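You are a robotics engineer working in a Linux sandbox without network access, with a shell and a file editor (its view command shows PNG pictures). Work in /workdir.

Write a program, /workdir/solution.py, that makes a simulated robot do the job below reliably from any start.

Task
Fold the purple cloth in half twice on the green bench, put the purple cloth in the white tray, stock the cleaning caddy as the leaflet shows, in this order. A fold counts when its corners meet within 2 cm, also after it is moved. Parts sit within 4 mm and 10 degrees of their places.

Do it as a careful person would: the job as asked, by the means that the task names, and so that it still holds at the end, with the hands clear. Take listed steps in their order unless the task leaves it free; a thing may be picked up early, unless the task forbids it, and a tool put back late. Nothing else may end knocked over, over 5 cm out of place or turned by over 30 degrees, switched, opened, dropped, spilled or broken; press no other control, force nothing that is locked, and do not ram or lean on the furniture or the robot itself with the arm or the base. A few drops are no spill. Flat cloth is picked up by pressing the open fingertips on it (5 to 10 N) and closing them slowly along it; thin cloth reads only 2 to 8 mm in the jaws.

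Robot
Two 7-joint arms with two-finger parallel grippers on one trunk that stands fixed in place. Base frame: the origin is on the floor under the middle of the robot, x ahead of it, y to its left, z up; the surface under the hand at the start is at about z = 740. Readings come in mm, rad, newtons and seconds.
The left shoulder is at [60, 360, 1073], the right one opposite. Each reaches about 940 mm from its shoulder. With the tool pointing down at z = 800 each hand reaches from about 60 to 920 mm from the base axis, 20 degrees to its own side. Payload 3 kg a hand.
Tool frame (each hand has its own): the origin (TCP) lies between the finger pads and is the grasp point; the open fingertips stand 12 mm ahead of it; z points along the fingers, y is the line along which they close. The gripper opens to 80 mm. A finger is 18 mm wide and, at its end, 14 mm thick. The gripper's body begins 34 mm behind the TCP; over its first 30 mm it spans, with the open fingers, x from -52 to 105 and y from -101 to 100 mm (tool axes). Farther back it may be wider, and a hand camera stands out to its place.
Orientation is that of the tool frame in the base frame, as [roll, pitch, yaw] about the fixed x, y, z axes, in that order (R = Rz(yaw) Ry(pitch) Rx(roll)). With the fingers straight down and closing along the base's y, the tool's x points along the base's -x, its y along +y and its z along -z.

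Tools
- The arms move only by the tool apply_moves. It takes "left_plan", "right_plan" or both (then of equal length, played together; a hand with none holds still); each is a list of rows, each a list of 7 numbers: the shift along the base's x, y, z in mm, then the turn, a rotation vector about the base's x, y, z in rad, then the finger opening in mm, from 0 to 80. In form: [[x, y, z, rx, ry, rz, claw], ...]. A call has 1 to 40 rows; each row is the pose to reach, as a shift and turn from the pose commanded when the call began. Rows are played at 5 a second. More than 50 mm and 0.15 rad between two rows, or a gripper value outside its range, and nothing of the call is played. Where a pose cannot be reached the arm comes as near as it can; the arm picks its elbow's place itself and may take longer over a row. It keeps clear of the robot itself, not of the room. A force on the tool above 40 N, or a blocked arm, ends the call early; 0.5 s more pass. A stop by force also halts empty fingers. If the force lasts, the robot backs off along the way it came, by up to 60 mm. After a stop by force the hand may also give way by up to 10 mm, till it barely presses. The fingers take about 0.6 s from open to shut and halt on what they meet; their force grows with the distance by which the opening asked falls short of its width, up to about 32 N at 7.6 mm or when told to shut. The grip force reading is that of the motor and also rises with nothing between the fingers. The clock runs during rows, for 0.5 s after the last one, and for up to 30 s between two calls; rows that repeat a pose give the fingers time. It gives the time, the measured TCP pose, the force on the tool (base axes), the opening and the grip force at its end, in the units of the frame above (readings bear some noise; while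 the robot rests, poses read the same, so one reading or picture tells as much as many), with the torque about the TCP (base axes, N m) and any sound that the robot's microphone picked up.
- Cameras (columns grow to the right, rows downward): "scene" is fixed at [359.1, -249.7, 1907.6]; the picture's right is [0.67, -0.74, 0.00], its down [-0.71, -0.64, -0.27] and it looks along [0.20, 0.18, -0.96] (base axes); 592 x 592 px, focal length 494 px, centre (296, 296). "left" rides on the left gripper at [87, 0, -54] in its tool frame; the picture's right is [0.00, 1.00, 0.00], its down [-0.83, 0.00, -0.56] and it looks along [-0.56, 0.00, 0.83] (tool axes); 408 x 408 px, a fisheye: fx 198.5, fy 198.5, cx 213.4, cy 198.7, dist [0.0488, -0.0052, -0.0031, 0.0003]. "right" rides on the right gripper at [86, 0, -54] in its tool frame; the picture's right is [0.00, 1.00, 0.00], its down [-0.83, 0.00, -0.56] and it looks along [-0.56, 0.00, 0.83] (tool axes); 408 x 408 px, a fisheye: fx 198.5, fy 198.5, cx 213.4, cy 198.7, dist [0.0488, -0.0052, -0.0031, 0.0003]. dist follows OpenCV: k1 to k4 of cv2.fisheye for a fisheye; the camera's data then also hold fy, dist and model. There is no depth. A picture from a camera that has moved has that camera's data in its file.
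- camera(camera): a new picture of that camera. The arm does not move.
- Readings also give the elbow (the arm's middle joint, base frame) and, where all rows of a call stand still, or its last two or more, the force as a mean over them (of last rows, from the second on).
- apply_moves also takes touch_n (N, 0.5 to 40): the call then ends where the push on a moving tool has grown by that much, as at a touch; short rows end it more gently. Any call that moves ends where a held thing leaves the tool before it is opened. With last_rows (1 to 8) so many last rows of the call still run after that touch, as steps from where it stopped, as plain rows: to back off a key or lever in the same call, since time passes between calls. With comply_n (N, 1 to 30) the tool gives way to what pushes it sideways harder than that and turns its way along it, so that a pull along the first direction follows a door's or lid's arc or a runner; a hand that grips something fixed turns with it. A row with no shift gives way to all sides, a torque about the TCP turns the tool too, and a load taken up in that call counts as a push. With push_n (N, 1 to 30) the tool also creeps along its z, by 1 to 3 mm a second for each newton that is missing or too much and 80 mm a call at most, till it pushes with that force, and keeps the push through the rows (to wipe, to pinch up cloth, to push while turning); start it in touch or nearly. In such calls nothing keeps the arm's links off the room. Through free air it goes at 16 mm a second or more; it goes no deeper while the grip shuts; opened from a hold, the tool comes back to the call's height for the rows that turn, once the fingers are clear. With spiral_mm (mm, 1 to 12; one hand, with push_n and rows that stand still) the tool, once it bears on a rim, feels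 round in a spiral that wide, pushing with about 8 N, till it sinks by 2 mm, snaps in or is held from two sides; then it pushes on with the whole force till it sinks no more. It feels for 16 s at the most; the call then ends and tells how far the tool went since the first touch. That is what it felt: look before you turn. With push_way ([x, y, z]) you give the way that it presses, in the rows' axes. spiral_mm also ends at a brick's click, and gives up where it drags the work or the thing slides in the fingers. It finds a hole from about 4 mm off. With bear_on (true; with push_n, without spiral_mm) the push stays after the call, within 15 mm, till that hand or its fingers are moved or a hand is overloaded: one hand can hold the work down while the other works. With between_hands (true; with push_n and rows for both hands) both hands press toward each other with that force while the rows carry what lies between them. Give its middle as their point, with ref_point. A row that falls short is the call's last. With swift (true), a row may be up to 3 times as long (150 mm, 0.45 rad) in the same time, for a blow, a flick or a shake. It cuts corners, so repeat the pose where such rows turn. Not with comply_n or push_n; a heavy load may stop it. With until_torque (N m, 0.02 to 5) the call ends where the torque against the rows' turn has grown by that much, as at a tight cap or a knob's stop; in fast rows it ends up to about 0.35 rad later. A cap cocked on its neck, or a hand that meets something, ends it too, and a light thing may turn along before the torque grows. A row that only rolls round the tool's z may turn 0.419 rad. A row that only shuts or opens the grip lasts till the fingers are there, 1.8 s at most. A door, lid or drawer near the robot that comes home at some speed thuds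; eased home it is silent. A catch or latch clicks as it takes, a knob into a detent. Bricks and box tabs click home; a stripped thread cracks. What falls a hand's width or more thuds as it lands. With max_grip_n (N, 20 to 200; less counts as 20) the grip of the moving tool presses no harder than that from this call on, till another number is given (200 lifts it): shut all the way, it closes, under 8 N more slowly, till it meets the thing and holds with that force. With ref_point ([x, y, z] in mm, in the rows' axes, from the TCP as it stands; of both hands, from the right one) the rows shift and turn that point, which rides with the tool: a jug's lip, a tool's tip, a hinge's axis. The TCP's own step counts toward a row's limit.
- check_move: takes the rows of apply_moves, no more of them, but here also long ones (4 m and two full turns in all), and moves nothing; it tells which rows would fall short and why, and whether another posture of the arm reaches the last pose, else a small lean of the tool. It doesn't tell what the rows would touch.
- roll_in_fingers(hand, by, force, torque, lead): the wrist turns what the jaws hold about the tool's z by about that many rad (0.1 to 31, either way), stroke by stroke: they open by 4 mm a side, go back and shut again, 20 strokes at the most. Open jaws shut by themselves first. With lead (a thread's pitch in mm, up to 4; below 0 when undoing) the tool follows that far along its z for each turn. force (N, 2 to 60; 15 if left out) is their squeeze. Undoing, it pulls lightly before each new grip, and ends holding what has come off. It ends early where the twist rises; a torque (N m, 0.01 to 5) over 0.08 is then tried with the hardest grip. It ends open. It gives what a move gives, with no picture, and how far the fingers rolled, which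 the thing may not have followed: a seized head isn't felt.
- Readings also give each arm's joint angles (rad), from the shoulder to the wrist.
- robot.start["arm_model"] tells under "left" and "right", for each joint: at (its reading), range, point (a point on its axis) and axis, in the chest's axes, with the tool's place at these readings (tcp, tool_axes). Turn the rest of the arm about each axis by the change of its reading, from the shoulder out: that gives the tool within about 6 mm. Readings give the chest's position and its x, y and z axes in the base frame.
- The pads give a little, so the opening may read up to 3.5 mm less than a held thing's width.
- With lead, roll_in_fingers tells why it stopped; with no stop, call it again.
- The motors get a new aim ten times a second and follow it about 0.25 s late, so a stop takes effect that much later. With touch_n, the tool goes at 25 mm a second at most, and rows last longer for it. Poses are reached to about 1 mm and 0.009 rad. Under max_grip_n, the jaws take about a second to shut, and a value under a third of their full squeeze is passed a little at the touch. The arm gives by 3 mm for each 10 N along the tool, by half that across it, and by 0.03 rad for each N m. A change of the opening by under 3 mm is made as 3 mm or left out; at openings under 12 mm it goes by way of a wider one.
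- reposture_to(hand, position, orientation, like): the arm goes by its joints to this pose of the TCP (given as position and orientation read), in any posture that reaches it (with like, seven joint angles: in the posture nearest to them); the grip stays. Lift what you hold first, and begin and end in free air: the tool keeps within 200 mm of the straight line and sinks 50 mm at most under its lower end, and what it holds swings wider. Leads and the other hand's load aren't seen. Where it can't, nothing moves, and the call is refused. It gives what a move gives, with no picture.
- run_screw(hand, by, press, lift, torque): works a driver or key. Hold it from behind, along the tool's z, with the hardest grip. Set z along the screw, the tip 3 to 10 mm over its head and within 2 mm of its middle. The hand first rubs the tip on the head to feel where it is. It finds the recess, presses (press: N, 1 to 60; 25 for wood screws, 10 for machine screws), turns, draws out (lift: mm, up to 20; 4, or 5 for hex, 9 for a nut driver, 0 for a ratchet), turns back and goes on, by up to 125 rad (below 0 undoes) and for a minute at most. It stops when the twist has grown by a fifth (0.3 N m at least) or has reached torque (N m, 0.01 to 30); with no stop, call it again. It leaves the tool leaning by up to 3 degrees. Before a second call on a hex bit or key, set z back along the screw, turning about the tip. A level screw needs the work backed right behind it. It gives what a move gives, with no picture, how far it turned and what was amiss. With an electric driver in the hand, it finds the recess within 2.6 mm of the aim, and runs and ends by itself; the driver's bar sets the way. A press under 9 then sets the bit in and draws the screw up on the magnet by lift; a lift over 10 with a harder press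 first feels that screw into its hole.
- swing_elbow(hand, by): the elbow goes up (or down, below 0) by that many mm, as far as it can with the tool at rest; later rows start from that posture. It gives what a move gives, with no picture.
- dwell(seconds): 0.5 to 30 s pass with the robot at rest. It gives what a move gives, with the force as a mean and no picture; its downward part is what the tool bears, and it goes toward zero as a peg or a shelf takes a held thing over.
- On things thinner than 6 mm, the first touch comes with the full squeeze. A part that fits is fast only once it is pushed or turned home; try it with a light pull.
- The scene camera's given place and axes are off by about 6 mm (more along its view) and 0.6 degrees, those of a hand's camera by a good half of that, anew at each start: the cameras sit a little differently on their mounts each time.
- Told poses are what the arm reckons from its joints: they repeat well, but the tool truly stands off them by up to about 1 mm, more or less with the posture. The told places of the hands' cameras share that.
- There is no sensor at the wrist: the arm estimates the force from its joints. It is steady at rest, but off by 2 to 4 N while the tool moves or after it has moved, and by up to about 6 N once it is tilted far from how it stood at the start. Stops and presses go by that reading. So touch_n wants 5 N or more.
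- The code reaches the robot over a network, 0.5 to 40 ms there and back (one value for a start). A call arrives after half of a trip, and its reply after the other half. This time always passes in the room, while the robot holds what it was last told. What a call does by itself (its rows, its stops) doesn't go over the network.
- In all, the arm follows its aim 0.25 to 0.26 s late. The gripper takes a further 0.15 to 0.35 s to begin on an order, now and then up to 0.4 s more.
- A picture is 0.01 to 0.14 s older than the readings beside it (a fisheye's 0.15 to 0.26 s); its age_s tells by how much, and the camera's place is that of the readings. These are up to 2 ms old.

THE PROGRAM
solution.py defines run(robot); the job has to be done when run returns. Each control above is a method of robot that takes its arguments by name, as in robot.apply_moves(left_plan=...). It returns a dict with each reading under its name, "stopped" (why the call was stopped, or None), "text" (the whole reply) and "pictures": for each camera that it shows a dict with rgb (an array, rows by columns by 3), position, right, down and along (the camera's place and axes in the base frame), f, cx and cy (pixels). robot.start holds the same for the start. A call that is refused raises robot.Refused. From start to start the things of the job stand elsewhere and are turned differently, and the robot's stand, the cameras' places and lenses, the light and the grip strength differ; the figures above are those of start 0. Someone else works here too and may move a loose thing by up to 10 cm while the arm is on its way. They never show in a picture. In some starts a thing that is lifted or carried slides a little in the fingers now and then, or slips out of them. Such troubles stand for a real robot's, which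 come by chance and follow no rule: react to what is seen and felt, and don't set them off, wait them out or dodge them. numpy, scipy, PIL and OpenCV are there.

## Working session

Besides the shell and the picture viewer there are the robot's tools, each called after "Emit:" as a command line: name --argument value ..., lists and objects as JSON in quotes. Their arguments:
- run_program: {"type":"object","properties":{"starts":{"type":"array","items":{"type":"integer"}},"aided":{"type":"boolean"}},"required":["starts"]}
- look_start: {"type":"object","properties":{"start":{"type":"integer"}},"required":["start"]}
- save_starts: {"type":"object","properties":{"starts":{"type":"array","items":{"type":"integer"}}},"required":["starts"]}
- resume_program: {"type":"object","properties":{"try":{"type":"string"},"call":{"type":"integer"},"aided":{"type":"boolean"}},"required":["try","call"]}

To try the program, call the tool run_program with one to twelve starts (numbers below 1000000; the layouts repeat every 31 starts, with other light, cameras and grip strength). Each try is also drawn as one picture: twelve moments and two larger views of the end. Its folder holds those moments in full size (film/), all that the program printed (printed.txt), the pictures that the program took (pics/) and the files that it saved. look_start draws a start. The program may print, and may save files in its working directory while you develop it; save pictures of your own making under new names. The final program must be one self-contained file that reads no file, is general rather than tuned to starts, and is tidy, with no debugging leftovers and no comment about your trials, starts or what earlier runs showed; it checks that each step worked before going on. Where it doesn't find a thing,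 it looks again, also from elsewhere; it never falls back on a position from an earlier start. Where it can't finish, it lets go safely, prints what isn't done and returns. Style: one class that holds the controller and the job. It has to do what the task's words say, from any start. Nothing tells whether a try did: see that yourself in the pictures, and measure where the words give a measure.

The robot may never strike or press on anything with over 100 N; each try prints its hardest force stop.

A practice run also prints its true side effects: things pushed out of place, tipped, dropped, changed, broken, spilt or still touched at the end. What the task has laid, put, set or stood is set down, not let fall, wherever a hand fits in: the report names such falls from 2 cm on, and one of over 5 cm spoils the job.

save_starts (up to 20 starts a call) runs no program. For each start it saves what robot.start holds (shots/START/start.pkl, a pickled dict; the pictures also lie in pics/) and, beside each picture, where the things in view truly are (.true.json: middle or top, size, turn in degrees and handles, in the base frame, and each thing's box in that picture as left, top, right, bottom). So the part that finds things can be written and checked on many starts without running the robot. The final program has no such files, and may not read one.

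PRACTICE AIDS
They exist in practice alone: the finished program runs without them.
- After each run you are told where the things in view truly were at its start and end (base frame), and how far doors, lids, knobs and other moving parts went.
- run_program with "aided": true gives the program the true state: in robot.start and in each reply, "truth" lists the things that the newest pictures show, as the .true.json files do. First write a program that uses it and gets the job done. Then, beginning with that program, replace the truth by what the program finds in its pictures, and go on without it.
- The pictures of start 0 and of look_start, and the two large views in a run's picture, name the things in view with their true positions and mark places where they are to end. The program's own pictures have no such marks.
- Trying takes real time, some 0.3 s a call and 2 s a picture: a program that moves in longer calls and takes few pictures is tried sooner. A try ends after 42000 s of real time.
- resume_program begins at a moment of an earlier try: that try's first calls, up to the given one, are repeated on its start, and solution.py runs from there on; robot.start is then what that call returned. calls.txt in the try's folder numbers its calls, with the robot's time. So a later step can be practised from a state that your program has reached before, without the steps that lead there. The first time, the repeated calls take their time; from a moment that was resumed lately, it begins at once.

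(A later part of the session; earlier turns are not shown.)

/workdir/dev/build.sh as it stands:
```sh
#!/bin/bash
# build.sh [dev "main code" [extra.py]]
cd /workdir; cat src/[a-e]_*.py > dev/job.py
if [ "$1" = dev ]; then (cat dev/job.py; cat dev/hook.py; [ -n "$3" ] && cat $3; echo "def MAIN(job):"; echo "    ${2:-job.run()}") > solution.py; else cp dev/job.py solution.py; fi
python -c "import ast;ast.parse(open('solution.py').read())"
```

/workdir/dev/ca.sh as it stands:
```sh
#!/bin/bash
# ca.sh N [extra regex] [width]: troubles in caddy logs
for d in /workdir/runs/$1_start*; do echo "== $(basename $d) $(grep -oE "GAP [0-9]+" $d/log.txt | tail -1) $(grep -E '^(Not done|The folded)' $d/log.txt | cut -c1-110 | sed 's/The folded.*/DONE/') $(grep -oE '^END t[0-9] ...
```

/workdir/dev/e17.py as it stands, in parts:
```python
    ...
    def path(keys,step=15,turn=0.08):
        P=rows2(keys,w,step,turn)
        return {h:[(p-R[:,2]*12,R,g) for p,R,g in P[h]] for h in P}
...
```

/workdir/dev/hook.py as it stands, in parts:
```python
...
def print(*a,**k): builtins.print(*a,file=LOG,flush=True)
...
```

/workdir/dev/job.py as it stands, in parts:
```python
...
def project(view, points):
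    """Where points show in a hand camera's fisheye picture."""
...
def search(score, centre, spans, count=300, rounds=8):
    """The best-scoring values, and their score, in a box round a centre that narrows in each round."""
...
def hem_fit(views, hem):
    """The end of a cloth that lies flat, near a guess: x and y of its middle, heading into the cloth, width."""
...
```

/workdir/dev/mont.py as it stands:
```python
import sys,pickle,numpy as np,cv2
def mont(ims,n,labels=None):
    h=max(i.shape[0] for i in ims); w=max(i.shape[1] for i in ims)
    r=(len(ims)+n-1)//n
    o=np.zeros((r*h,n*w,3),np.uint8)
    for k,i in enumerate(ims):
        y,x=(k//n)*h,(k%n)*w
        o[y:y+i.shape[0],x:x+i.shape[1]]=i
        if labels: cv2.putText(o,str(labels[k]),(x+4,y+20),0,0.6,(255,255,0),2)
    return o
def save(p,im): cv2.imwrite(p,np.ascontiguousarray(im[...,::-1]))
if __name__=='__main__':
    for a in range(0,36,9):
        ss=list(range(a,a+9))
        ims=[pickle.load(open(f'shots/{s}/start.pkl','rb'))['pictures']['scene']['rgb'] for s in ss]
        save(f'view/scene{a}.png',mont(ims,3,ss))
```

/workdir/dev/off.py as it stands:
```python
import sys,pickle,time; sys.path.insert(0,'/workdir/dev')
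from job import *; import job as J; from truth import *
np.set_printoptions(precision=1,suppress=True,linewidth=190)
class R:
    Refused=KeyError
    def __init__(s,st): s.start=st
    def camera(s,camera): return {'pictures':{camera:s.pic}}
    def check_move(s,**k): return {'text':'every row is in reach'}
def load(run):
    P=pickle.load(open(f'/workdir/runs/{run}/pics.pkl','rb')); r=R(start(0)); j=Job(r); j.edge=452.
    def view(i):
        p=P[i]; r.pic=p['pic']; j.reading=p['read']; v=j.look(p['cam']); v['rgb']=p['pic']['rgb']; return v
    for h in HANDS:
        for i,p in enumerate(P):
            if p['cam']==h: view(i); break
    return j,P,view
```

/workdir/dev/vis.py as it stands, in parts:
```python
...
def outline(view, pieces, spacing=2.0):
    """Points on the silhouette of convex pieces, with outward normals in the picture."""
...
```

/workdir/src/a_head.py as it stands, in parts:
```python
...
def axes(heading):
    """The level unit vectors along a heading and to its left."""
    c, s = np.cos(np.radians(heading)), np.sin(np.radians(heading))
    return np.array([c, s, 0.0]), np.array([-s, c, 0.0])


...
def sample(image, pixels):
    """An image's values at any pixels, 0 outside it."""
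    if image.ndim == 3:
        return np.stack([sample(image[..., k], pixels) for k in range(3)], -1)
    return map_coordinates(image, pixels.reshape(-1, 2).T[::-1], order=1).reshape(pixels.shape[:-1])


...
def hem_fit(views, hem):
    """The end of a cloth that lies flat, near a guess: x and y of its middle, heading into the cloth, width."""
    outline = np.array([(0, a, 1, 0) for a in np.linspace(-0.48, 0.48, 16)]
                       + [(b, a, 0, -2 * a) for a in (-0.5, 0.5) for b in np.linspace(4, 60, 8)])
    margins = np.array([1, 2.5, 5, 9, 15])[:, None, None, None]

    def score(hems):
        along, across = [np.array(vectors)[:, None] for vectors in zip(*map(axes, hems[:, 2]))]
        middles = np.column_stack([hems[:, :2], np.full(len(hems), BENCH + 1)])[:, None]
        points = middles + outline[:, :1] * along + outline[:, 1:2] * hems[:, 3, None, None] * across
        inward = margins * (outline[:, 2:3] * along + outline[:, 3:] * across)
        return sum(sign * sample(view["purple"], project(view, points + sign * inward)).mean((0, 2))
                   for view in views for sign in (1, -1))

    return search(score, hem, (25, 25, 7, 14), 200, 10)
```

Emit:
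run_program --starts '[7,11,14,24,25,26,27,28]' --aided true

```text
start 7: the program ran to its end; ended at 536 s after 340 calls; force stops 0; side effects: none; picture: runs/068_start7/film.png
truly, at the start (base frame, mm): purple cloth middle [667.0, -61.0, 741.0], its own corners [[466.0, 92.0, 741.0], [512.0, -260.0, 741.0], [865.0, -209.0, 741.0], [821.0, 134.0, 741.0]], 100% lying open; green bench top [797.0, 283.0, 740.0], turned -90.0 degrees; tray top [675.0, -438.0, 744.0], turned -96.0 degrees; teal mister middle [701.0, 305.0, 794.0], turned -179.0 degrees; red dust blower middle [672.0, 425.0, 799.0], turned 37.0 degrees; yellow lens brush middle [655.0, 209.0, 792.0], turned -116.0 degrees; blue swab tube middle [801.0, 246.0, 781.0], turned 121.0 degrees; orange squeegee middle [743.0, 153.0, 771.0], turned -45.0 degrees; white mister cap middle [833.0, 430.0, 753.0], turned -104.0 degrees; cleaning caddy middle [547.0, 288.0, 757.0], turned -90.0 degrees; white tray middle [675.0, -438.0, 755.0], turned -96.0 degrees
truly, at the end (base frame, mm): purple cloth middle [660.0, -440.0, 748.0], its own corners [[581.0, -353.0, 750.0], [582.0, -347.0, 745.0], [576.0, -352.0, 747.0], [581.0, -349.0, 748.0]], 26% lying open; green bench top [797.0, 283.0, 740.0], turned -90.0 degrees; tray top [675.0, -438.0, 744.0], turned -96.0 degrees; teal mister middle [548.0, 373.0, 802.0], turned -180.0 degrees; red dust blower middle [548.0, 320.0, 807.0], turned 37.0 degrees; yellow lens brush middle [548.0, 275.0, 800.0], turned -116.0 degrees; blue swab tube middle [547.0, 234.0, 789.0], turned 122.0 degrees; orange squeegee middle [548.0, 193.0, 779.0], turned 90.0 degrees; white mister cap middle [548.0, 373.0, 849.0], turned -105.0 degrees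; cleaning caddy middle [547.0, 287.0, 757.0], turned -90.0 degrees; leaflet middle [993.0, 212.0, 873.0], turned -93.0 degrees; white tray middle [675.0, -438.0, 755.0], turned -96.0 degrees

start 11: the program ran to its end; ended at 537 s after 339 calls; force stops 0; side effects: none; picture: runs/068_start11/film.png
truly, at the start (base frame, mm): purple cloth middle [682.0, -113.0, 741.0], its own corners [[472.0, 28.0, 741.0], [539.0, -321.0, 741.0], [889.0, -250.0, 741.0], [824.0, 90.0, 741.0]], 100% lying open; green bench top [797.0, 283.0, 740.0], turned -90.0 degrees; tray top [710.0, -454.0, 744.0], turned -90.0 degrees; teal mister middle [857.0, 351.0, 794.0], turned -15.0 degrees; red dust blower middle [684.0, 366.0, 799.0], turned -172.0 degrees; yellow lens brush middle [776.0, 346.0, 792.0], turned -84.0 degrees; blue swab tube middle [723.0, 139.0, 781.0], turned 155.0 degrees; orange squeegee middle [777.0, 239.0, 771.0], turned -95.0 degrees; white mister cap middle [804.0, 181.0, 753.0], turned 14.0 degrees; brass thumb nut middle [547.0, 658.0, 753.0], turned -90.0 degrees; brass thumb nut middle [547.0, 578.0, 753.0], turned -90.0 degrees; brass thumb nut middle [599.0, 618.0, 753.0], turned -90.0 degrees; white tray middle [710.0, -454.0, 755.0], turned -90.0 degrees; brass thumb nut middle [599.0, 538.0, 753.0], turned -90.0 degrees; clamp rest middle [652.0, 598.0, 746.0], turned -90.0 degrees; red frame middle [637.0, 833.0, 756.0], turned 180.0 degrees
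truly, at the end (base frame, mm): purple cloth middle [702.0, -453.0, 747.0], its own corners [[622.0, -368.0, 750.0], [604.0, -385.0, 745.0], [611.0, -373.0, 747.0], [605.0, -376.0, 748.0]], 26% lying open; green bench top [797.0, 283.0, 740.0], turned -90.0 degrees; tray top [710.0, -454.0, 744.0], turned -90.0 degrees; teal mister middle [547.0, 375.0, 802.0], turned -19.0 degrees; red dust blower middle [548.0, 321.0, 807.0], turned -171.0 degrees; yellow lens brush middle [548.0, 276.0, 800.0], turned -85.0 degrees; blue swab tube middle [548.0, 236.0, 789.0], turned 156.0 degrees; orange squeegee middle [549.0, 193.0, 779.0], turned -90.0 degrees; white mister cap middle [547.0, 375.0, 849.0], turned 15.0 degrees; cleaning caddy middle [548.0, 288.0, 757.0], turned -90.0 degrees; leaflet middle [1004.0, 226.0, 873.0], turned -91.0 degrees; white tray middle [710.0, -454.0, 755.0], turned -90.0 degrees

start 14: the program ran to its end; ended at 545 s after 350 calls; force stops 0; side effects: none; picture: runs/068_start14/film.png
truly, at the start (base frame, mm): purple cloth middle [698.0, -25.0, 741.0], its own corners [[498.0, 129.0, 741.0], [542.0, -223.0, 741.0], [896.0, -174.0, 741.0], [852.0, 169.0, 741.0]], 100% lying open; green bench top [797.0, 333.0, 740.0], turned -90.0 degrees; tray top [704.0, -402.0, 744.0], turned -78.0 degrees; teal mister middle [838.0, 301.0, 794.0], turned 32.0 degrees; red dust blower middle [785.0, 444.0, 799.0], turned 5.0 degrees; yellow lens brush middle [781.0, 328.0, 792.0], turned -79.0 degrees; blue swab tube middle [595.0, 485.0, 781.0], turned 35.0 degrees; orange squeegee middle [720.0, 318.0, 771.0], turned -33.0 degrees; white mister cap middle [716.0, 180.0, 753.0], turned -167.0 degrees; brass thumb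 nut middle [547.0, 708.0, 753.0], turned -90.0 degrees; brass thumb nut middle [547.0, 628.0, 753.0], turned -90.0 degrees; brass thumb nut middle [599.0, 668.0, 753.0], turned -90.0 degrees; brass thumb nut middle [599.0, 588.0, 753.0], turned -90.0 degrees; clamp rest middle [652.0, 648.0, 746.0], turned -90.0 degrees; red frame middle [637.0, 883.0, 756.0], turned -180.0 degrees; white tray middle [704.0, -402.0, 755.0], turned -78.0 degrees
truly, at the end (base frame, mm): purple cloth middle [691.0, -406.0, 748.0], its own corners [[587.0, -348.0, 750.0], [587.0, -347.0, 745.0], [583.0, -356.0, 747.0], [587.0, -345.0, 747.0]], 26% lying open; green bench top [797.0, 333.0, 740.0], turned -90.0 degrees; tray top [704.0, -402.0, 744.0], turned -78.0 degrees; teal mister middle [548.0, 424.0, 802.0], turned 32.0 degrees; red dust blower middle [548.0, 371.0, 807.0], turned 5.0 degrees; yellow lens brush middle [547.0, 325.0, 800.0], turned -79.0 degrees; blue swab tube middle [547.0, 286.0, 789.0], turned 34.0 degrees; orange squeegee middle [547.0, 243.0, 779.0], turned 90.0 degrees; white mister cap middle [548.0, 424.0, 849.0], turned -168.0 degrees; cleaning caddy middle [547.0, 338.0, 757.0], turned -90.0 degrees; leaflet middle [1008.0, 330.0, 873.0], turned -93.0 degrees; white tray middle [704.0, -402.0, 755.0], turned -78.0 degrees

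start 24: the program ran to its end; ended at 685 s after 462 calls; force stops 0; side effects: none; picture: runs/068_start24/film.png
truly, at the start (base frame, mm): purple cloth middle [676.0, -98.0, 741.0], its own corners [[463.0, 38.0, 741.0], [538.0, -309.0, 741.0], [886.0, -230.0, 741.0], [813.0, 108.0, 741.0]], 100% lying open; green bench top [797.0, 283.0, 740.0], turned -90.0 degrees; tray top [626.0, -490.0, 744.0], turned -95.0 degrees; teal mister middle [812.0, 349.0, 794.0], turned -149.0 degrees; red dust blower middle [754.0, 262.0, 799.0], turned -73.0 degrees; yellow lens brush middle [692.0, 273.0, 792.0], turned -120.0 degrees; blue swab tube middle [712.0, 373.0, 781.0], turned 150.0 degrees; orange squeegee middle [766.0, 159.0, 771.0], turned -100.0 degrees; white mister cap middle [647.0, 227.0, 753.0], turned -178.0 degrees; cleaning caddy middle [547.0, 288.0, 757.0], turned -90.0 degrees; brass thumb nut middle [599.0, 538.0, 753.0], turned -90.0 degrees; brass thumb nut middle [547.0, 578.0, 753.0], turned -90.0 degrees; brass thumb nut middle [599.0, 618.0, 753.0], turned -90.0 degrees; clamp rest middle [652.0, 598.0, 746.0], turned -90.0 degrees; clear press plate middle [707.0, 598.0, 770.0], turned -90.0 degrees; brass thumb nut middle [547.0, 658.0, 753.0], turned -90.0 degrees
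truly, at the end (base frame, mm): purple cloth middle [613.0, -487.0, 747.0], its own corners [[531.0, -399.0, 749.0], [532.0, -400.0, 745.0], [527.0, -405.0, 746.0], [531.0, -399.0, 747.0]], 26% lying open; green bench top [797.0, 283.0, 740.0], turned -90.0 degrees; tray top [626.0, -490.0, 744.0], turned -95.0 degrees; teal mister middle [547.0, 374.0, 802.0], turned -153.0 degrees; red dust blower middle [547.0, 321.0, 807.0], turned -71.0 degrees; yellow lens brush middle [547.0, 275.0, 800.0], turned -143.0 degrees; blue swab tube middle [548.0, 235.0, 789.0], turned 43.0 degrees; orange squeegee middle [547.0, 193.0, 779.0], turned -91.0 degrees; white mister cap middle [547.0, 374.0, 849.0], turned -179.0 degrees; cleaning caddy middle [547.0, 288.0, 757.0], turned -90.0 degrees; leaflet middle [966.0, 280.0, 873.0], turned -91.0 degrees; white tray middle [626.0, -490.0, 755.0], turned -95.0 degrees

start 25: the program ran to its end; ended at 581 s after 388 calls; force stops 0; side effects: none; picture: runs/068_start25/film.png
truly, at the start (base frame, mm): purple cloth middle [707.0, -37.0, 741.0], its own corners [[501.0, 110.0, 741.0], [558.0, -240.0, 741.0], [910.0, -179.0, 741.0], [855.0, 162.0, 741.0]], 100% lying open; green bench top [797.0, 333.0, 740.0], turned -90.0 degrees; tray top [745.0, -397.0, 744.0], turned -78.0 degrees; teal mister middle [734.0, 186.0, 794.0], turned 48.0 degrees; red dust blower middle [772.0, 468.0, 799.0], turned -41.0 degrees; yellow lens brush middle [687.0, 278.0, 792.0], turned -122.0 degrees; blue swab tube middle [680.0, 497.0, 781.0], turned 143.0 degrees; orange squeegee middle [791.0, 333.0, 771.0], turned -43.0 degrees; white mister cap middle [735.0, 337.0, 753.0], turned 118.0 degrees; cleaning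 caddy middle [547.0, 338.0, 757.0], turned -90.0 degrees; brass thumb nut middle [599.0, 588.0, 753.0], turned -90.0 degrees; white tray middle [745.0, -397.0, 755.0], turned -78.0 degrees; brass thumb nut middle [547.0, 628.0, 753.0], turned -90.0 degrees
truly, at the end (base frame, mm): purple cloth middle [732.0, -400.0, 747.0], its own corners [[629.0, -339.0, 751.0], [627.0, -342.0, 745.0], [628.0, -342.0, 747.0], [626.0, -343.0, 748.0]], 26% lying open; green bench top [797.0, 333.0, 740.0], turned -90.0 degrees; tray top [745.0, -397.0, 744.0], turned -78.0 degrees; teal mister middle [548.0, 423.0, 802.0], turned 61.0 degrees; red dust blower middle [547.0, 371.0, 807.0], turned -40.0 degrees; yellow lens brush middle [547.0, 324.0, 800.0], turned -122.0 degrees; blue swab tube middle [547.0, 284.0, 789.0], turned 144.0 degrees; orange squeegee middle [547.0, 242.0, 779.0], turned 90.0 degrees; white mister cap middle [548.0, 423.0, 849.0], turned 118.0 degrees; cleaning caddy middle [547.0, 337.0, 757.0], turned -90.0 degrees; leaflet middle [1001.0, 250.0, 873.0], turned -91.0 degrees; white tray middle [745.0, -397.0, 755.0], turned -78.0 degrees

start 26: the program ran to its end; ended at 702 s after 454 calls; force stops 0; side effects: none; picture: runs/068_start26/film.png
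truly, at the start (base frame, mm): purple cloth middle [676.0, -153.0, 741.0], its own corners [[463.0, -16.0, 741.0], [537.0, -364.0, 741.0], [886.0, -285.0, 741.0], [813.0, 53.0, 741.0]], 100% lying open; green bench top [797.0, 233.0, 740.0], turned -90.0 degrees; tray top [606.0, -501.0, 744.0], turned -95.0 degrees; teal mister middle [834.0, 162.0, 794.0], turned 148.0 degrees; red dust blower middle [832.0, 327.0, 799.0], turned 109.0 degrees; yellow lens brush middle [755.0, 203.0, 792.0], turned -116.0 degrees; blue swab tube middle [680.0, 191.0, 781.0], turned -157.0 degrees; orange squeegee middle [694.0, 127.0, 771.0], turned -53.0 degrees; white mister cap middle [762.0, 110.0, 753.0], turned -123.0 degrees; cleaning caddy middle [547.0, 238.0, 757.0], turned -90.0 degrees; brass thumb nut middle [599.0, 488.0, 753.0], turned -90.0 degrees; brass thumb nut middle [547.0, 528.0, 753.0], turned -90.0 degrees
truly, at the end (base frame, mm): purple cloth middle [590.0, -506.0, 747.0], its own corners [[515.0, -415.0, 750.0], [516.0, -409.0, 745.0], [513.0, -413.0, 746.0], [514.0, -414.0, 748.0]], 26% lying open; green bench top [797.0, 233.0, 740.0], turned -90.0 degrees; tray top [606.0, -501.0, 744.0], turned -95.0 degrees; teal mister middle [547.0, 323.0, 802.0], turned 144.0 degrees; red dust blower middle [837.0, 403.0, 765.0], turned -3.0 degrees; yellow lens brush middle [755.0, 203.0, 792.0], turned -116.0 degrees; blue swab tube middle [680.0, 191.0, 781.0], turned -157.0 degrees; orange squeegee middle [694.0, 127.0, 771.0], turned -53.0 degrees; white mister cap middle [547.0, 323.0, 849.0], turned -123.0 degrees; cleaning caddy middle [547.0, 238.0, 757.0], turned -90.0 degrees; white tray middle [606.0, -501.0, 755.0], turned -95.0 degrees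; leaflet middle [1017.0, 239.0, 873.0], turned -87.0 degrees

start 27: the program ran to its end; ended at 521 s after 329 calls; force stops 0; side effects: none; picture: runs/068_start27/film.png
truly, at the start (base frame, mm): purple cloth middle [690.0, -97.0, 741.0], its own corners [[481.0, 45.0, 741.0], [546.0, -304.0, 741.0], [896.0, -234.0, 741.0], [832.0, 106.0, 741.0]], 100% lying open; green bench top [797.0, 283.0, 740.0], turned -90.0 degrees; tray top [622.0, -454.0, 744.0], turned -76.0 degrees; teal mister middle [822.0, 344.0, 794.0], turned -24.0 degrees; red dust blower middle [841.0, 250.0, 799.0], turned 45.0 degrees; yellow lens brush middle [751.0, 352.0, 792.0], turned -61.0 degrees; blue swab tube middle [647.0, 134.0, 781.0], turned -74.0 degrees; orange squeegee middle [702.0, 236.0, 771.0], turned -55.0 degrees; white mister cap middle [669.0, 349.0, 753.0], turned 142.0 degrees; cleaning caddy middle [547.0, 288.0, 757.0], turned -90.0 degrees; brass thumb nut middle [599.0, 538.0, 753.0], turned -90.0 degrees; brass thumb nut middle [547.0, 578.0, 753.0], turned -90.0 degrees; brass thumb nut middle [599.0, 618.0, 753.0], turned -90.0 degrees; white tray middle [622.0, -454.0, 755.0], turned -76.0 degrees; clamp rest middle [652.0, 598.0, 746.0], turned -90.0 degrees; clear press plate middle [707.0, 598.0, 770.0], turned -90.0 degrees
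truly, at the end (base frame, mm): purple cloth middle [608.0, -452.0, 748.0], its own corners [[504.0, -400.0, 750.0], [502.0, -400.0, 745.0], [500.0, -402.0, 746.0], [502.0, -399.0, 748.0]], 26% lying open; green bench top [797.0, 283.0, 740.0], turned -90.0 degrees; tray top [622.0, -454.0, 744.0], turned -76.0 degrees; teal mister middle [548.0, 373.0, 802.0], turned -25.0 degrees; red dust blower middle [547.0, 320.0, 807.0], turned 45.0 degrees; yellow lens brush middle [547.0, 276.0, 800.0], turned -61.0 degrees; blue swab tube middle [548.0, 235.0, 789.0], turned -74.0 degrees; orange squeegee middle [548.0, 192.0, 779.0], turned 90.0 degrees; white mister cap middle [548.0, 373.0, 849.0], turned 143.0 degrees; cleaning caddy middle [547.0, 287.0, 757.0], turned -90.0 degrees; leaflet middle [1007.0, 233.0, 873.0], turned -95.0 degrees; white tray middle [622.0, -454.0, 755.0], turned -76.0 degrees

start 28: the program ran to its end; ended at 561 s after 360 calls; force stops 0; side effects: none; picture: runs/068_start28/film.png
truly, at the start (base frame, mm): purple cloth middle [680.0, -125.0, 741.0], its own corners [[468.0, 13.0, 741.0], [540.0, -335.0, 741.0], [889.0, -258.0, 741.0], [819.0, 80.0, 741.0]], 100% lying open; green bench top [797.0, 233.0, 740.0], turned -90.0 degrees; tray top [603.0, -483.0, 744.0], turned -92.0 degrees; teal mister middle [687.0, 419.0, 794.0], turned -3.0 degrees; red dust blower middle [722.0, 297.0, 799.0], turned -31.0 degrees; yellow lens brush middle [667.0, 151.0, 792.0], turned -63.0 degrees; blue swab tube middle [814.0, 133.0, 781.0], turned 176.0 degrees; orange squeegee middle [721.0, 115.0, 771.0], turned -41.0 degrees; white mister cap middle [853.0, 376.0, 753.0], turned 117.0 degrees; cleaning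 caddy middle [547.0, 238.0, 757.0], turned -90.0 degrees; brass thumb nut middle [599.0, 488.0, 753.0], turned -90.0 degrees; brass thumb nut middle [547.0, 528.0, 753.0], turned -90.0 degrees; white tray middle [603.0, -483.0, 755.0], turned -92.0 degrees; clear press plate middle [707.0, 548.0, 770.0], turned -90.0 degrees; clamp rest middle [652.0, 548.0, 746.0], turned -90.0 degrees; brass thumb nut middle [599.0, 568.0, 753.0], turned -90.0 degrees
truly, at the end (base frame, mm): purple cloth middle [592.0, -481.0, 748.0], its own corners [[507.0, -401.0, 750.0], [501.0, -400.0, 745.0], [498.0, -407.0, 747.0], [506.0, -401.0, 748.0]], 26% lying open; green bench top [797.0, 233.0, 740.0], turned -90.0 degrees; tray top [603.0, -483.0, 744.0], turned -92.0 degrees; teal mister middle [547.0, 323.0, 802.0], turned -2.0 degrees; red dust blower middle [547.0, 271.0, 807.0], turned -33.0 degrees; yellow lens brush middle [547.0, 225.0, 800.0], turned -62.0 degrees; blue swab tube middle [547.0, 185.0, 789.0], turned -162.0 degrees; orange squeegee middle [546.0, 142.0, 779.0], turned 90.0 degrees; white mister cap middle [547.0, 323.0, 849.0], turned 112.0 degrees; cleaning caddy middle [547.0, 237.0, 757.0], turned -90.0 degrees; leaflet middle [1012.0, 68.0, 873.0], turned -85.0 degrees; white tray middle [603.0, -483.0, 755.0], turned -92.0 degrees
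```

```bash
cd /workdir && bash dev/ca.sh 068 'tap_cap|snap' 200 14; sed -n 1,45p runs/068_start11/log.txt | cut -c1-220
```

```text
== 068_start11 GAP 25 DONE END t537 real 751 surveys 8
 #194 t348 ['heard: snap'] ('l', [548.4, 374.0, 873.3], [-2.4, -0.7, 27.7], 0.0)
#195 t349 tap_cap None
== 068_start14 GAP 12 DONE END t545 real 809 surveys 8
 #199 t343 ['heard: snap'] ('l', [549.3, 424.2, 873.5], [-7.6, 0.5, 31.0], 0.0)
#200 t344 tap_cap None
== 068_start24 GAP 8 DONE END t685 real 929 surveys 12
 #129 t241 ['the held thing left the tool'] ('l', [810.6, 347.5, 885.8], [-1.1, 0.3, -1.3], 8.7)
 SLID #129 mister [-1.1 -0.4 22.5] [-1.8 -4.4 91.8] 0
 #219 t369 ['heard: snap'] ('l', [549.1, 375.0, 873.9], [-4.1, 1.5, 27.7], 0.0)
#220 t370 tap_cap None
 #309 t491 ['heard: thud', 'the held thing left the tool'] ('l', [679.5, 290.1, 891.3], [-0.6, 2.3, 0.1], 0.0)
 #343 t530 ['the held thing left the tool'] ('l', [637.6, 94.9, 791.8], [0.4, 1.6, 0.3], 0.0)
== 068_start25 GAP 7 DONE END t581 real 855 surveys 10
 #134 t244 ['the held thing left the tool'] ('l', [605.6, 260.3, 872.2], [-0.7, -1.3, 0.0], 0.0)
 #218 t363 ['heard: snap'] ('l', [549.4, 423.7, 874.3], [-7.0, -0.5, 28.8], 0.0)
#219 t364 tap_cap None
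 #343 t528 ['the held thing left the tool'] ('l', [642.5, 234.9, 852.5], [0.6, -0.7, -0.7], 41.8)
 SLID #343 squeegee [-0.9 -0.5 14.3] [-16.9 -17.9 81.8] 0
== 068_start26 GAP 8 Not done: stocking the caddy, as the blower can't be put in its place. END t702 real 965 surveys 18
 #194 t352 ['heard: snap'] ('l', [549.7, 324.5, 874.2], [-3.6, 1.0, 28.4], 0.0)
#195 t352 tap_cap None
 #218 t384 ['the held thing left the tool'] ('l', [832.7, 327.8, 891.7], [2.0, 0.6, 2.2], 0.0)
Looking again, as there is no way to grip the blower.
Looking again, as there is no way to grip the blower.
Looking again, as there is no way to grip the blower.
Looking again, as there is no way to grip the blower.
Looking again, as there is no way to grip the blower.
Looking again, as there is no way to grip the blower.
Looking again, as there is no way to grip the blower.
Looking again, as there is no way to grip the blower.
Looking again, as there is no way to grip the blower.
Looking again, as there is no way to grip the blower.
Looking again, as there is no way to grip the blower.
== 068_start27 GAP 6 DONE END t521 real 773 surveys 8
 #191 t335 ['heard: snap'] ('l', [549.8, 374.7, 874.3], [-4.9, 0.5, 29.3], 0.0)
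#192 t336 tap_cap None
== 068_start28 GAP 11 DONE END t561 real 816 surveys 8
 #215 t365 ['heard: snap'] ('l', [549.0, 324.9, 874.3], [-4.4, -0.9, 30.2], 0.0)
#216 t366 tap_cap None
 SLID #343 squeegee [-1.4 0.7 15.2] [-0.6 -0.3 19.1] 0
== 068_start7 GAP 8 DONE END t536 real 794 surveys 8
 #193 t339 ['heard: snap'] ('l', [548.6, 374.8, 874.2], [-7.9, 0.9, 28.6], 0.0)
#194 t340 tap_cap None
#4 t5 mount_error  [-0.9  0.5 -6.9]
#4 t5 find_edge  446.0
#4 t5 find_tray  [ 703.8 -451.3  740.     0.8    0.     0. ] | true ([710.0, -454.0, 744.0], -90.0)
#4 t5 see_cloth  [[ 504.  -146.4   10.8  353. ] 348.69] | true ('[[472 28 741] [539 -321 741] [889 -250 741] [824 90 741]]', 750.0, 1.0) jaws 79.9 79.9
#6 t7 find_edge  446.5
#11 t15 slide  None | true ('[[465 64 741] [469 -292 741] [825 -283 741] [819 66 741]]', 750.0, 1.0) jaws 79.9 79.9
#13 t17 find_edge  446.5
#18 t25 slide  None | true ('[[427 64 735] [432 -292 733] [785 -286 741] [783 62 741]]', 747.0, 1.0) jaws 79.9 79.9
#18 t25 bring_to_edge  [ 426.5 -113.5    0.   355.1] | true ('[[427 64 735] [432 -292 733] [785 -286 741] [783 62 741]]', 747.0, 1.0) jaws 79.9 79.9
   repost right [ 466.5 -269.   900.     0.     0.    20. ] [0.41, -0.04, -0.09, 2.57, -0.48, 0.79, -0.87]
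   repost left [466.5  42.1 900.    0.    0.    0. ] [-0.08, 0.2, 0.74, 2.33, -0.22, 0.67, -0.75]
#21 t29 mount_error  [ 1.  -0.1  0.5]
   tail [ 426.5 -113.5    0.   355.1] -> [ 431.7 -103.8    0.9  342.8] 1.19
#25 t41 grip_hem  [[ 499.5 -103.8 1106.     0.     0.     0.     0.    15. ] 311.13 16.48] | true ('[[499 64 1122] [496 -292 1114] [503 -279 756] [478 64 764]]', 1122.0, 0.07) jaws 1.9 1.9
   tail [615.5 -30.  -90.  355.1] -> [621.  -33.  -87.6 340.8] 0.74
   tail [621.  -33.  -87.6 355.1] -> [614.2 -31.9 -87.6 356.2] 0.85
#35 t65 fold  [614.2 -31.9 -87.6 356.2] | true ('[[446 -32 743] [803 -28 743] [792 -19 741] [438 -38 741]]', 758.0, 0.52, 'gap 10 14') jaws 30.0 29.7
#40 t77 find_tray  [ 705.7 -452.7  740.     0.7    0.     0. ] | true ([710.0, -454.0, 744.0], -90.0)
#40 t77 see_cloth  [[ 440.4 -124.1    2.6  176.5] 359.73] | true ('[[446 -32 743] [803 -28 743] [792 -19 741] [438 -38 741]]', 758.0, 0.52, 'gap 10 14') jaws 79.9 79.9
#42 t79 find_edge  447.0
#47 t86 slide  None | true ('[[475 -30 743] [807 -27 743] [796 -19 741] [467 -36 741]]', 766.0, 0.49, 'gap 10 14') jaws 79.9 79.9
#49 t88 find_edge  447.0
#54 t96 slide  None | true ('[[436 -29 742] [794 -42 743] [784 -33 741] [428 -35 737]]', 756.0, 0.52, 'gap 11 14') jaws 79.9 79.9
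#54 t96 bring_to_edge  [ 427.  -120.1    0.   180.7] | true ('[[436 -29 742] [794 -42 743] [784 -33 741] [428 -35 737]]', 756.0, 0.52, 'gap 11 14') jaws 79.9 79.9
   repost right [ 467.  -188.4  900.     0.     0.    20. ] [0.56, 0.04, -0.06, 2.45, -0.41, 0.86, -0.78]
   repost left [467.  -51.7 900.    0.    0.  -24. ] [-0.62, 1.02, 1.34, 2.23, -1.15, 0.66, -0.17]
   tail [ 427.  -120.1    0.   180.7] -> [ 428.5 -119.8    0.1  179.1] 1.58
#61 t113 grip_hem  [[ 500.  -119.8 1106.     0.     0.     0.   -18.    15. ] 136.7 17.34] | true ('[[499 -30 1108] [499 -54 750] [489 -41 761] [498 -35 1117]]', 1121.0, 0.03, 'gap 10 20') jaws 2.7 2.7
   tail [ 465.  -120.1    0.   180.7] -> [ 464.3 -114.8   -0.1  174.2] 1.42
   tail [ 464.3 -114.8   -0.1  180.7] -> [ 464.3 -113.6    0.2  174.3] 1.23
#71 t133 fold  [ 464.3 -113.6    0.2  174.3] | true ('[[471 -22 746] [457 -38 741] [468 -26 742] [456 -29 743]]', 766.0, 0.26, 'GAP 22') jaws 29.7 29.7
#76 t143 find_tray  [ 704.7 -450.7  740.     0.9    0.     0. ] | true ([710.0, -454.0, 744.0], -90.0)
#76 t143 see_cloth  [[ 453.9 -114.6    0.5  180.5] 180.0] | true ('[[471 -22 746] [457 -38 741] [468 -26 742] [456 -29 743]]', 766.0, 0.26, 'GAP 22') jaws 79.7 79.9
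#78 t146 find_edge  446.5
#83 t153 slide  None | true ('[[445 -21 746] [431 -38 737] [443 -25 742] [430 -28 743]]', 766.0, 0.26, 'GAP 24') jaws 79.7 79.9
#83 t153 bring_to_edge  [ 426.5 -113.8    0.   186.6] | true ('[[445 -21 746] [431 -38 737] [443 -25 742] [430 -28 743]]', 766.0, 0.26, 'GAP 24') jaws 79.7 79.9
   repost right [466.5 -85.6 900.    0.    0.   20. ] [0.81, 0.19, -0.14, 2.25, -0.3, 0.95, -0.69]
#91 t180 carry  None | true ('[[622 -368 750] [604 -385 745] [611 -373 747] [605 -376 748]]', 763.0, 0.26, 'GAP 25') jaws 79.7 20.2
#96 t187 find_tray  [ 704.8 -450.4  740.     0.6    0.     0. ] | true ([710.0, -454.0, 744.0], -90.0)
#96 t187 see_cloth  [[ 612.6 -468.3    7.7  186.8] 182.43] | true ('[[622 -368 750] [604 -385 745] [611 -373 747] [605 -376 748]]', 763.0, 0.26, 'GAP 25') jaws 79.7 79.7
   repost right [ 560.  -390.4 1120.   -90.     0.     0. ] [0.26, -0.19, -0.29, 2.12, -0.06, 1.21, -0.02]
   repost left [ 500.  300. 1010.   90.    0.    0.] [0.07, -0.25, 0.07, 2.48, 0.02, 0.91, 0.12]
#106 t210 true_aim  [-0.07, -0.92, -0.0]
#117 t220 survey  caddy err [-0.8  0.3  0.4] back 908/908.0 clutter 2238 stocked 0
#118 t220 plan_transfer mister take [858.  354.  805.3 -52.5   0.   12. ] put [547.5 376.2 813.3 -52.5   0.   12. ] carry z [940, 940, 940, 940, 940] | true ([857, 351, 794], -15.0, 0)
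```

```bash
cd /workdir && cat > dev/t26.py <<'E'
import re,glob,sys,numpy as np,os
np.set_printoptions(precision=1,suppress=True,linewidth=200)
def nums(s): return np.array([float(x) for x in re.findall(r'-?\d+\.?\d*',s)])
for d in sorted(x for a in sys.argv[1:] for x in glob.glob(f'runs/{a}_start*')):
    L=open(d+'/log.txt').read().split('\n'); out=[]
    for i,l in enumerate(L):
        if ' bring_to_edge ' in l:
            c=nums(l.split("true ('")[1].split("'")[0]).reshape(4,3)
            t=next((m for m in L[i+1:i+6] if m.startswith('   tail')),None)
            if t is None: continue
            v=nums(t); goal,seen=v[:4],v[4:8]
            near=c[c[:,0]<500]
            f=next((m for m in L[i+1:i+30] if ' fold ' in m),'')
            g=re.search(r"'((gap|GAP)[^']*)'",f)
            if goal[3]>300: e=np.array([near[:,1].max(),near[:,1].min()]); out.append('1: goal %s seen %s %s'%(goal[1]+np.array([.5,-.5])*goal[3]-e,seen[1]+np.array([.5,-.5])*seen[3]-e,g and g[1]))
            else: e=near[:,1].mean(); out.append('| 2: goal %.0f seen %.0f w %.0f %s'%(goal[1]+.5*goal[3]-e,seen[1]+.5*seen[3]-e,seen[3]-goal[3],g and g[1]))
    print(os.path.basename(d),*out,re.findall(r'GAP \d+','\n'.join(L))[-1:])
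E
python dev/t26.py 055 056 068; grep -l "gap [0-9]" runs/0[3-5]*/log.txt | cut -c6-8 | uniq -c
```

```text
055_start0 1: goal [-2.7  0.7] seen [ 0.2 -1.4] gap 3 3 | 2: goal 1 seen -2 w -2 GAP 7 ['GAP 7']
055_start1 1: goal [-2.3  0.7] seen [ 0.2 -1.2] gap 7 3 | 2: goal -2 seen -1 w 1 GAP 8 ['GAP 9']
055_start10 1: goal [1.2 2.5] seen [ 2.3 -1. ] gap 3 2 | 2: goal -1 seen 1 w -5 GAP 7 ['GAP 8']
055_start12 1: goal [1.5 1.9] seen [ 0.6 -1.8] gap 1 3 | 2: goal 2 seen -0 w -1 GAP 6 ['GAP 6']
055_start2 1: goal [-1.7 -2.1] seen [ 0.2 -1.2] gap 5 3 | 2: goal 1 seen -2 w -3 GAP 7 ['GAP 9']
055_start3 1: goal [1.4 2.1] seen [-0.8 -0.9] gap 4 2 | 2: goal 0 seen -2 w -2 GAP 8 ['GAP 8']
055_start4 1: goal [-0.3  3.4] seen [1.3 1.9] gap 3 5 | 2: goal 1 seen 0 w -1 GAP 7 ['GAP 7']
055_start6 1: goal [-2.4  0.2] seen [-0.9 -1.9] gap 4 5 | 2: goal -1 seen -2 w -2 GAP 8 ['GAP 7']
055_start8 1: goal [-1.6 -0.8] seen [ 1.8 -2.8] gap 7 3 | 2: goal -0 seen 1 w 1 GAP 8 ['GAP 8']
055_start9 1: goal [-0.6  1.9] seen [0.6 8. ] gap 2 3 | 2: goal 3 seen 0 w -2 GAP 7 ['GAP 6']
056_start13 1: goal [-3.5 -0.1] seen [-2.5  0.3] gap 4 6 | 2: goal -0 seen 0 w -3 GAP 8 ['GAP 7']
056_start14 1: goal [-0.2  0.4] seen [-12.6  -1. ] gap 3 15 | 2: goal 2 seen 1 w 6 GAP 10 ['GAP 9']
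056_start15 1: goal [0.2 0.9] seen [ 0.5 -0.2] gap 2 4 | 2: goal -1 seen -2 w -2 GAP 9 ['GAP 8']
056_start16 1: goal [-0.1  2.7] seen [1.1 6.8] gap 4 4 | 2: goal 3 seen 2 w -3 GAP 6 ['GAP 7']
056_start17 1: goal [-4.3  0.5] seen [ 0.  -3.6] gap 6 3 | 2: goal -2 seen -1 w 1 GAP 10 ['GAP 6']
056_start18 1: goal [-4.1 -0.7] seen [-1.9 -2.1] gap 9 7 | 2: goal -2 seen -2 w -0 GAP 10 ['GAP 12']
056_start19 1: goal [2.4 4. ] seen [ 1.3 -1.5] gap 4 4 | 2: goal 2 seen 0 w -1 GAP 9 ['GAP 5']
056_start20 1: goal [-3.3 -1.3] seen [ 0.2 -1.6] gap 2 5 | 2: goal 1 seen -2 w -3 GAP 8 ['GAP 7']
056_start21 1: goal [-0.  -0.4] seen [-12.3  -0.1] gap 9 14 | 2: goal -0 seen 0 w -2 GAP 15 ['GAP 16']
056_start22 1: goal [-0.9 -0.1] seen [ 0.2 -0.6] gap 4 5 | 2: goal 1 seen -2 w -2 GAP 6 ['GAP 7']
056_start23 1: goal [-3.1 -0.9] seen [-0.1 -1.7] gap 6 4 | 2: goal -1 seen -0 w 0 GAP 8 ['GAP 6']
056_start5 1: goal [-3.6 -0.4] seen [-0.8 -1.3] gap 2 5 | 2: goal -1 seen -1 w -2 GAP 9 ['GAP 10']
068_start11 1: goal [0.1 0.9] seen [ 3.6 16.8] gap 10 14 | 2: goal 2 seen 2 w -2 GAP 22 ['GAP 25']
068_start14 1: goal [0.2 0. ] seen [-11.2  -1. ] gap 5 13 | 2: goal -0 seen -0 w -1 GAP 9 ['GAP 12']
068_start24 1: goal [-5.   0.4] seen [-0.8 -1.8] gap 7 3 | 2: goal -2 seen -1 w 1 GAP 6 ['GAP 8']
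068_start25 1: goal [-0.7  1.8] seen [2.1 6.9] gap 2 6 | 2: goal -0 seen -1 w -3 GAP 8 ['GAP 7']
068_start26 1: goal [-2.   1.4] seen [ 1.9 -1.1] gap 4 3 | 2: goal -1 seen 1 w -4 GAP 8 ['GAP 8']
068_start27 1: goal [3.  2.8] seen [ 0.  -0.2] gap 2 4 | 2: goal 1 seen -0 w -1 GAP 5 ['GAP 6']
068_start28 1: goal [-2.6 -1. ] seen [ 0.8 -0.6] gap 4 4 | 2: goal -1 seen -0 w -1 GAP 9 ['GAP 11']
068_start7 1: goal [-2.1  0.2] seen [ 1.7 -2.1] gap 5 2 | 2: goal -0 seen 2 w -1 GAP 9 ['GAP 8']
      2 041
      3 042
      6 043
      2 044
     10 047
      8 049
      1 052
     10 055
     12 056
```

```bash
cd /workdir && cat > dev/t27.py <<'E'
from off import *
from mont import *
ims=[];names=[]
for run in sys.argv[1:]:
    j,P,view=load(run)
    idx=[i for i,p in enumerate(P) if p['where']=='grip_hem'][:2]
    for i in idx:
        v=view(i); im=np.clip(v['rgb']*1.5,0,255).astype(np.uint8).copy()
        for c in P[i]['truth']['purple cloth']['own_corners']:
            u=project(v,np.array([c],float))[0]; cv2.circle(im,tuple(int(x) for x in u),3,(255,255,0),1)
        ims.append(im[::-1,::-1].copy()); names.append(run[4:]+P[i]['cam'])
save('/workdir/view/a.png',mont(ims,4,names))
E
cd dev; python t27.py 068_start11 068_start14 056_start21 068_start27
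```

```text
(no output)
```

View /workdir/view/a.png

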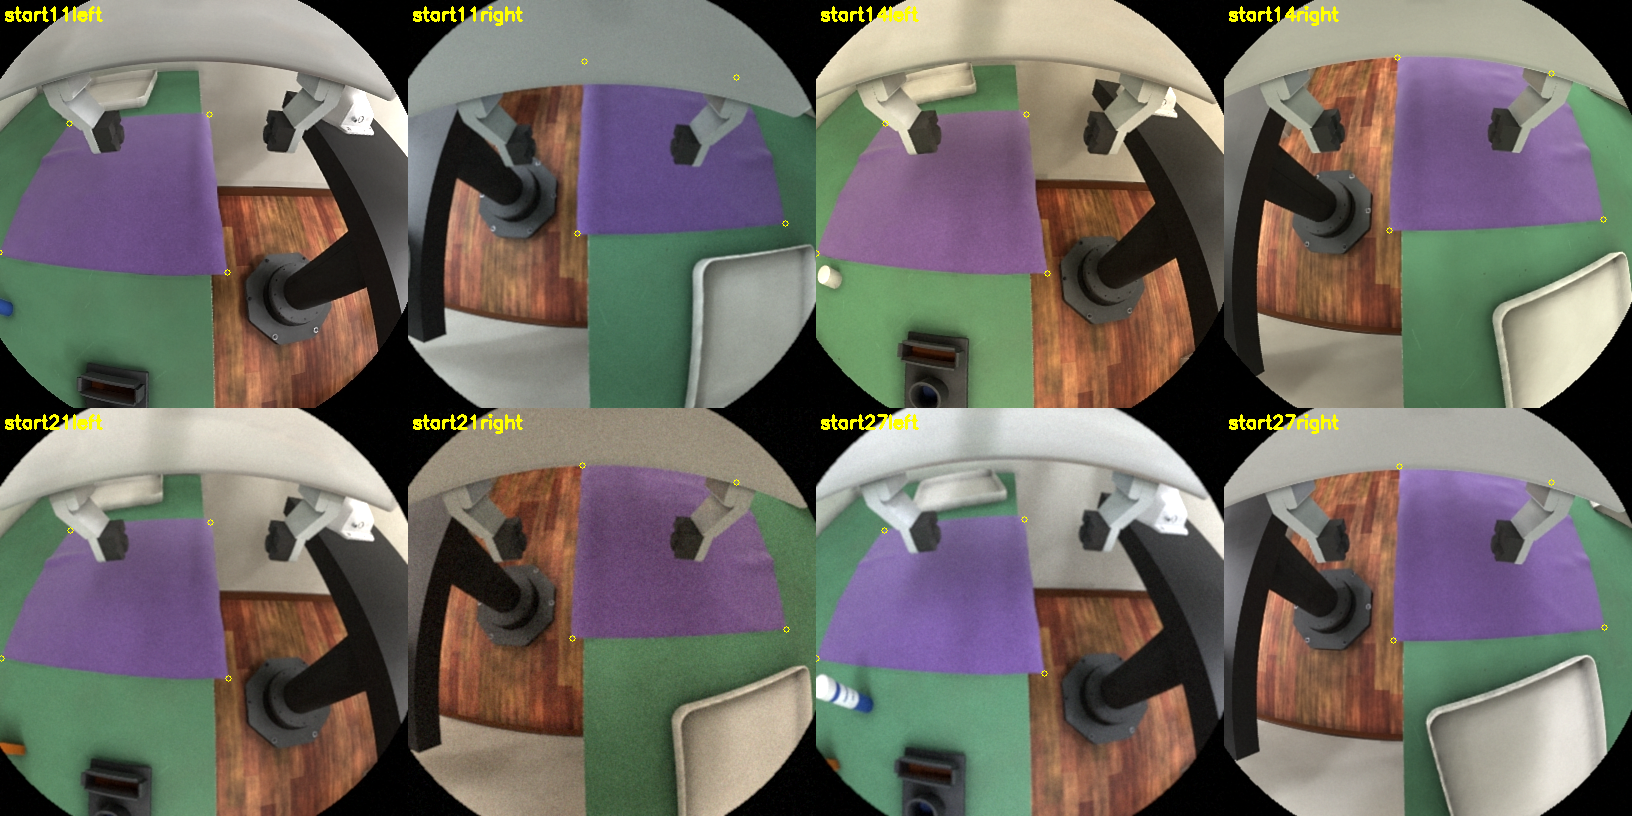

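```bash
cd /workdir && cat > dev/t28.py <<'E'
from off import *
import glob,os,re
from multiprocessing import Pool
def one(run):
    j,P,view=load(run)
    idx=[i for i,p in enumerate(P) if p['where']=='grip_hem'][:2]
    V=[view(i) for i in idx]
    L=open(f'/workdir/runs/{run}/log.txt').read(); t=re.search(r'   tail \[([^\]]*)\]',L)[1]; goal=np.array(t.split(),float)
    c=np.array(P[idx[1]]['truth']['purple cloth']['own_corners']); near=c[c[:,0]<500]; e=np.array([near[:,1].max(),near[:,1].min()])
    out=[]; h=goal
    for k in range(3):
        h,f=hem_fit(V,h); out+=[h[1]+np.array([.5,-.5])*h[3]-e,round(f,3)]
    return (run,*out)
if __name__=='__main__':
    runs=sorted(os.path.basename(d) for a in sys.argv[1:] for d in glob.glob(f'/workdir/runs/{a}*'))
    for r in Pool(2).map(one,runs): print(*r)
E
cd dev; python t28.py 068 056_start14 056_start21 056_start16 055_start9
```

```text
055_start9 [0.6 8. ] 1.276 [0.6 8. ] 1.276 [0.6 8. ] 1.276
056_start14 [-12.6  -1. ] 1.381 [-12.6  -1. ] 1.381 [-12.6  -1. ] 1.381
056_start16 [1.1 6.8] 1.261 [1.  6.4] 1.263 [1.  6.4] 1.263
056_start21 [-12.2  -0.2] 1.466 [-12.3  -0.2] 1.466 [-12.3  -0.2] 1.466
068_start11 [ 3.6 16.7] 1.185 [ 3.6 16.7] 1.185 [ 3.6 16.7] 1.185
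068_start14 [-11.2  -1.1] 1.413 [-11.2  -1.1] 1.413 [-11.2  -1.1] 1.413
068_start24 [-0.8 -1.8] 1.366 [-0.8 -1.8] 1.366 [-0.8 -1.8] 1.366
068_start25 [2.1 6.9] 1.258 [2.1 6.9] 1.258 [2.1 6.9] 1.258
068_start26 [ 1.8 -1.1] 1.326 [ 1.8 -1.1] 1.326 [ 1.8 -1.1] 1.326
068_start27 [-0.1 -0.2] 1.439 [ 0.6 -1.5] 1.469 [ 0.6 -1.5] 1.469
068_start28 [ 0.8 -0.5] 1.378 [ 0.7 -0.5] 1.378 [ 0.7 -0.5] 1.378
068_start7 [ 1.7 -2.3] 1.265 [ 1.7 -2.3] 1.265 [ 1.7 -2.3] 1.265
```

```bash
cd /workdir && python - <<'E'
p='src/a_head.py'; s=open(p).read()
old=s[s.index("        inward = margins * (outline"):s.index("    return search(score, hem, (25")]
new='''        inward = margins * (outline[:, 2:3] * along + outline[:, 3:] * across)
        nearness = np.array([np.linalg.norm(points - view["position"], axis=-1) ** -POW for view in views])
        return sum(sign * (weight * sample(view["purple"], project(view, points + sign * inward))).mean((0, 2))
                   for view, weight in zip(views, nearness / nearness.mean(0)) for sign in (1, -1))

'''
s=s.replace(old,new)
open(p,'w').write(s)
E
bash dev/build.sh; cat > dev/t28.py <<'E'
from off import *
import glob,os,re
from multiprocessing import Pool
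def one(run):
    j,P,view=load(run)
    L=open(f'/workdir/runs/{run}/log.txt').read(); T=[np.array(t.split(),float) for t in re.findall(r'   tail \[([^\]]*)\]',L)]
    idx=[i for i,p in enumerate(P) if p['where'] in('grip_hem','fold')]
    if len(T)!=6: return None
    out=[]
    for k,goal in enumerate(T):
        V=[view(i) for i in idx[2*k:2*k+2]]
        c=np.array(P[idx[2*k+1]]['truth']['purple cloth']['own_corners']); o=[]
        for J.POW in (0,4):
            h,f=hem_fit(V,goal); ends=[h[:2]+s*h[3]*axes(h[2])[1][:2] for s in (.5,-.5)]
            low=c[c[:,2]<750][:,:2]; e=[(x-low[np.argmin(np.linalg.norm(low-x,axis=1))]) for x in ends] if len(low) else np.full((2,2),np.nan)
            o.append([*(np.array(e)@axes(h[2])[1][:2]),*(np.array(e)@axes(h[2])[0][:2]),f,h[3]-goal[3]])
        out.append(o)
    return out
if __name__=='__main__':
    runs=sorted(os.path.basename(d) for a in sys.argv[1:] for d in glob.glob(f'/workdir/runs/{a}*'))
    A=np.array([r for r in Pool(2).map(one,runs) if r]); np.set_printoptions(precision=2); print(A.shape)
    for k in (0,2,3,5):
        for p in (0,1):
            cols=[0,1,2,3,4,5] if k<3 else [0,2,4,5]
            print(k,p,'min',np.nanmin(A[:,k,p],0)[cols],'med',np.nanmedian(A[:,k,p],0)[cols],'max',np.nanmax(A[:,k,p],0)[cols])
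E
cd dev; python t28.py 068 056 055
```

```text
(29, 6, 2, 6)
0 0 min [-12.24  -3.54   0.65   0.22   1.19 -12.48] med [ 0.16 -1.1   2.13  2.72  1.38  3.26] max [ 3.51 16.72  5.94  5.26  1.68  8.52]
0 1 min [-2.52 -3.79 -0.12  0.35  1.73  0.42] med [ 0.48 -1.59  1.52  2.61  1.77  3.93] max [3.82 1.23 3.15 3.95 1.85 8.88]
2 0 min [-0.62 -6.73 -3.27 -0.68  0.81 -2.67] med [ 0.73 -2.53 -1.29  0.67  0.85  0.34] max [ 2.56 -0.79  0.53  2.75  0.95  4.28]
2 1 min [-0.63 -6.78 -3.35 -0.57  1.57 -2.67] med [ 0.74 -2.42 -1.23  0.81  1.6   0.45] max [ 2.53 -0.73  0.63  2.57  1.66  4.3 ]
3 0 min [-2.98 -1.85  1.53 -5.25] med [-0.09  0.02  1.71 -1.51] max [4.68 1.67 1.81 1.41]
3 1 min [-3.51 -3.21  1.66 -4.91] med [-0.25 -0.94  1.77 -1.11] max [4.94 0.73 1.84 2.58]
5 0 min [ -1.6  -10.06   1.23  -6.23] med [ 0.07 -0.38  1.37  1.49] max [5.56 1.13 1.47 6.12]
5 1 min [ -1.3  -10.14   1.71  -6.13] med [ 0.08 -1.26  1.85  1.61] max [5.51 1.35 1.9  6.67]
```

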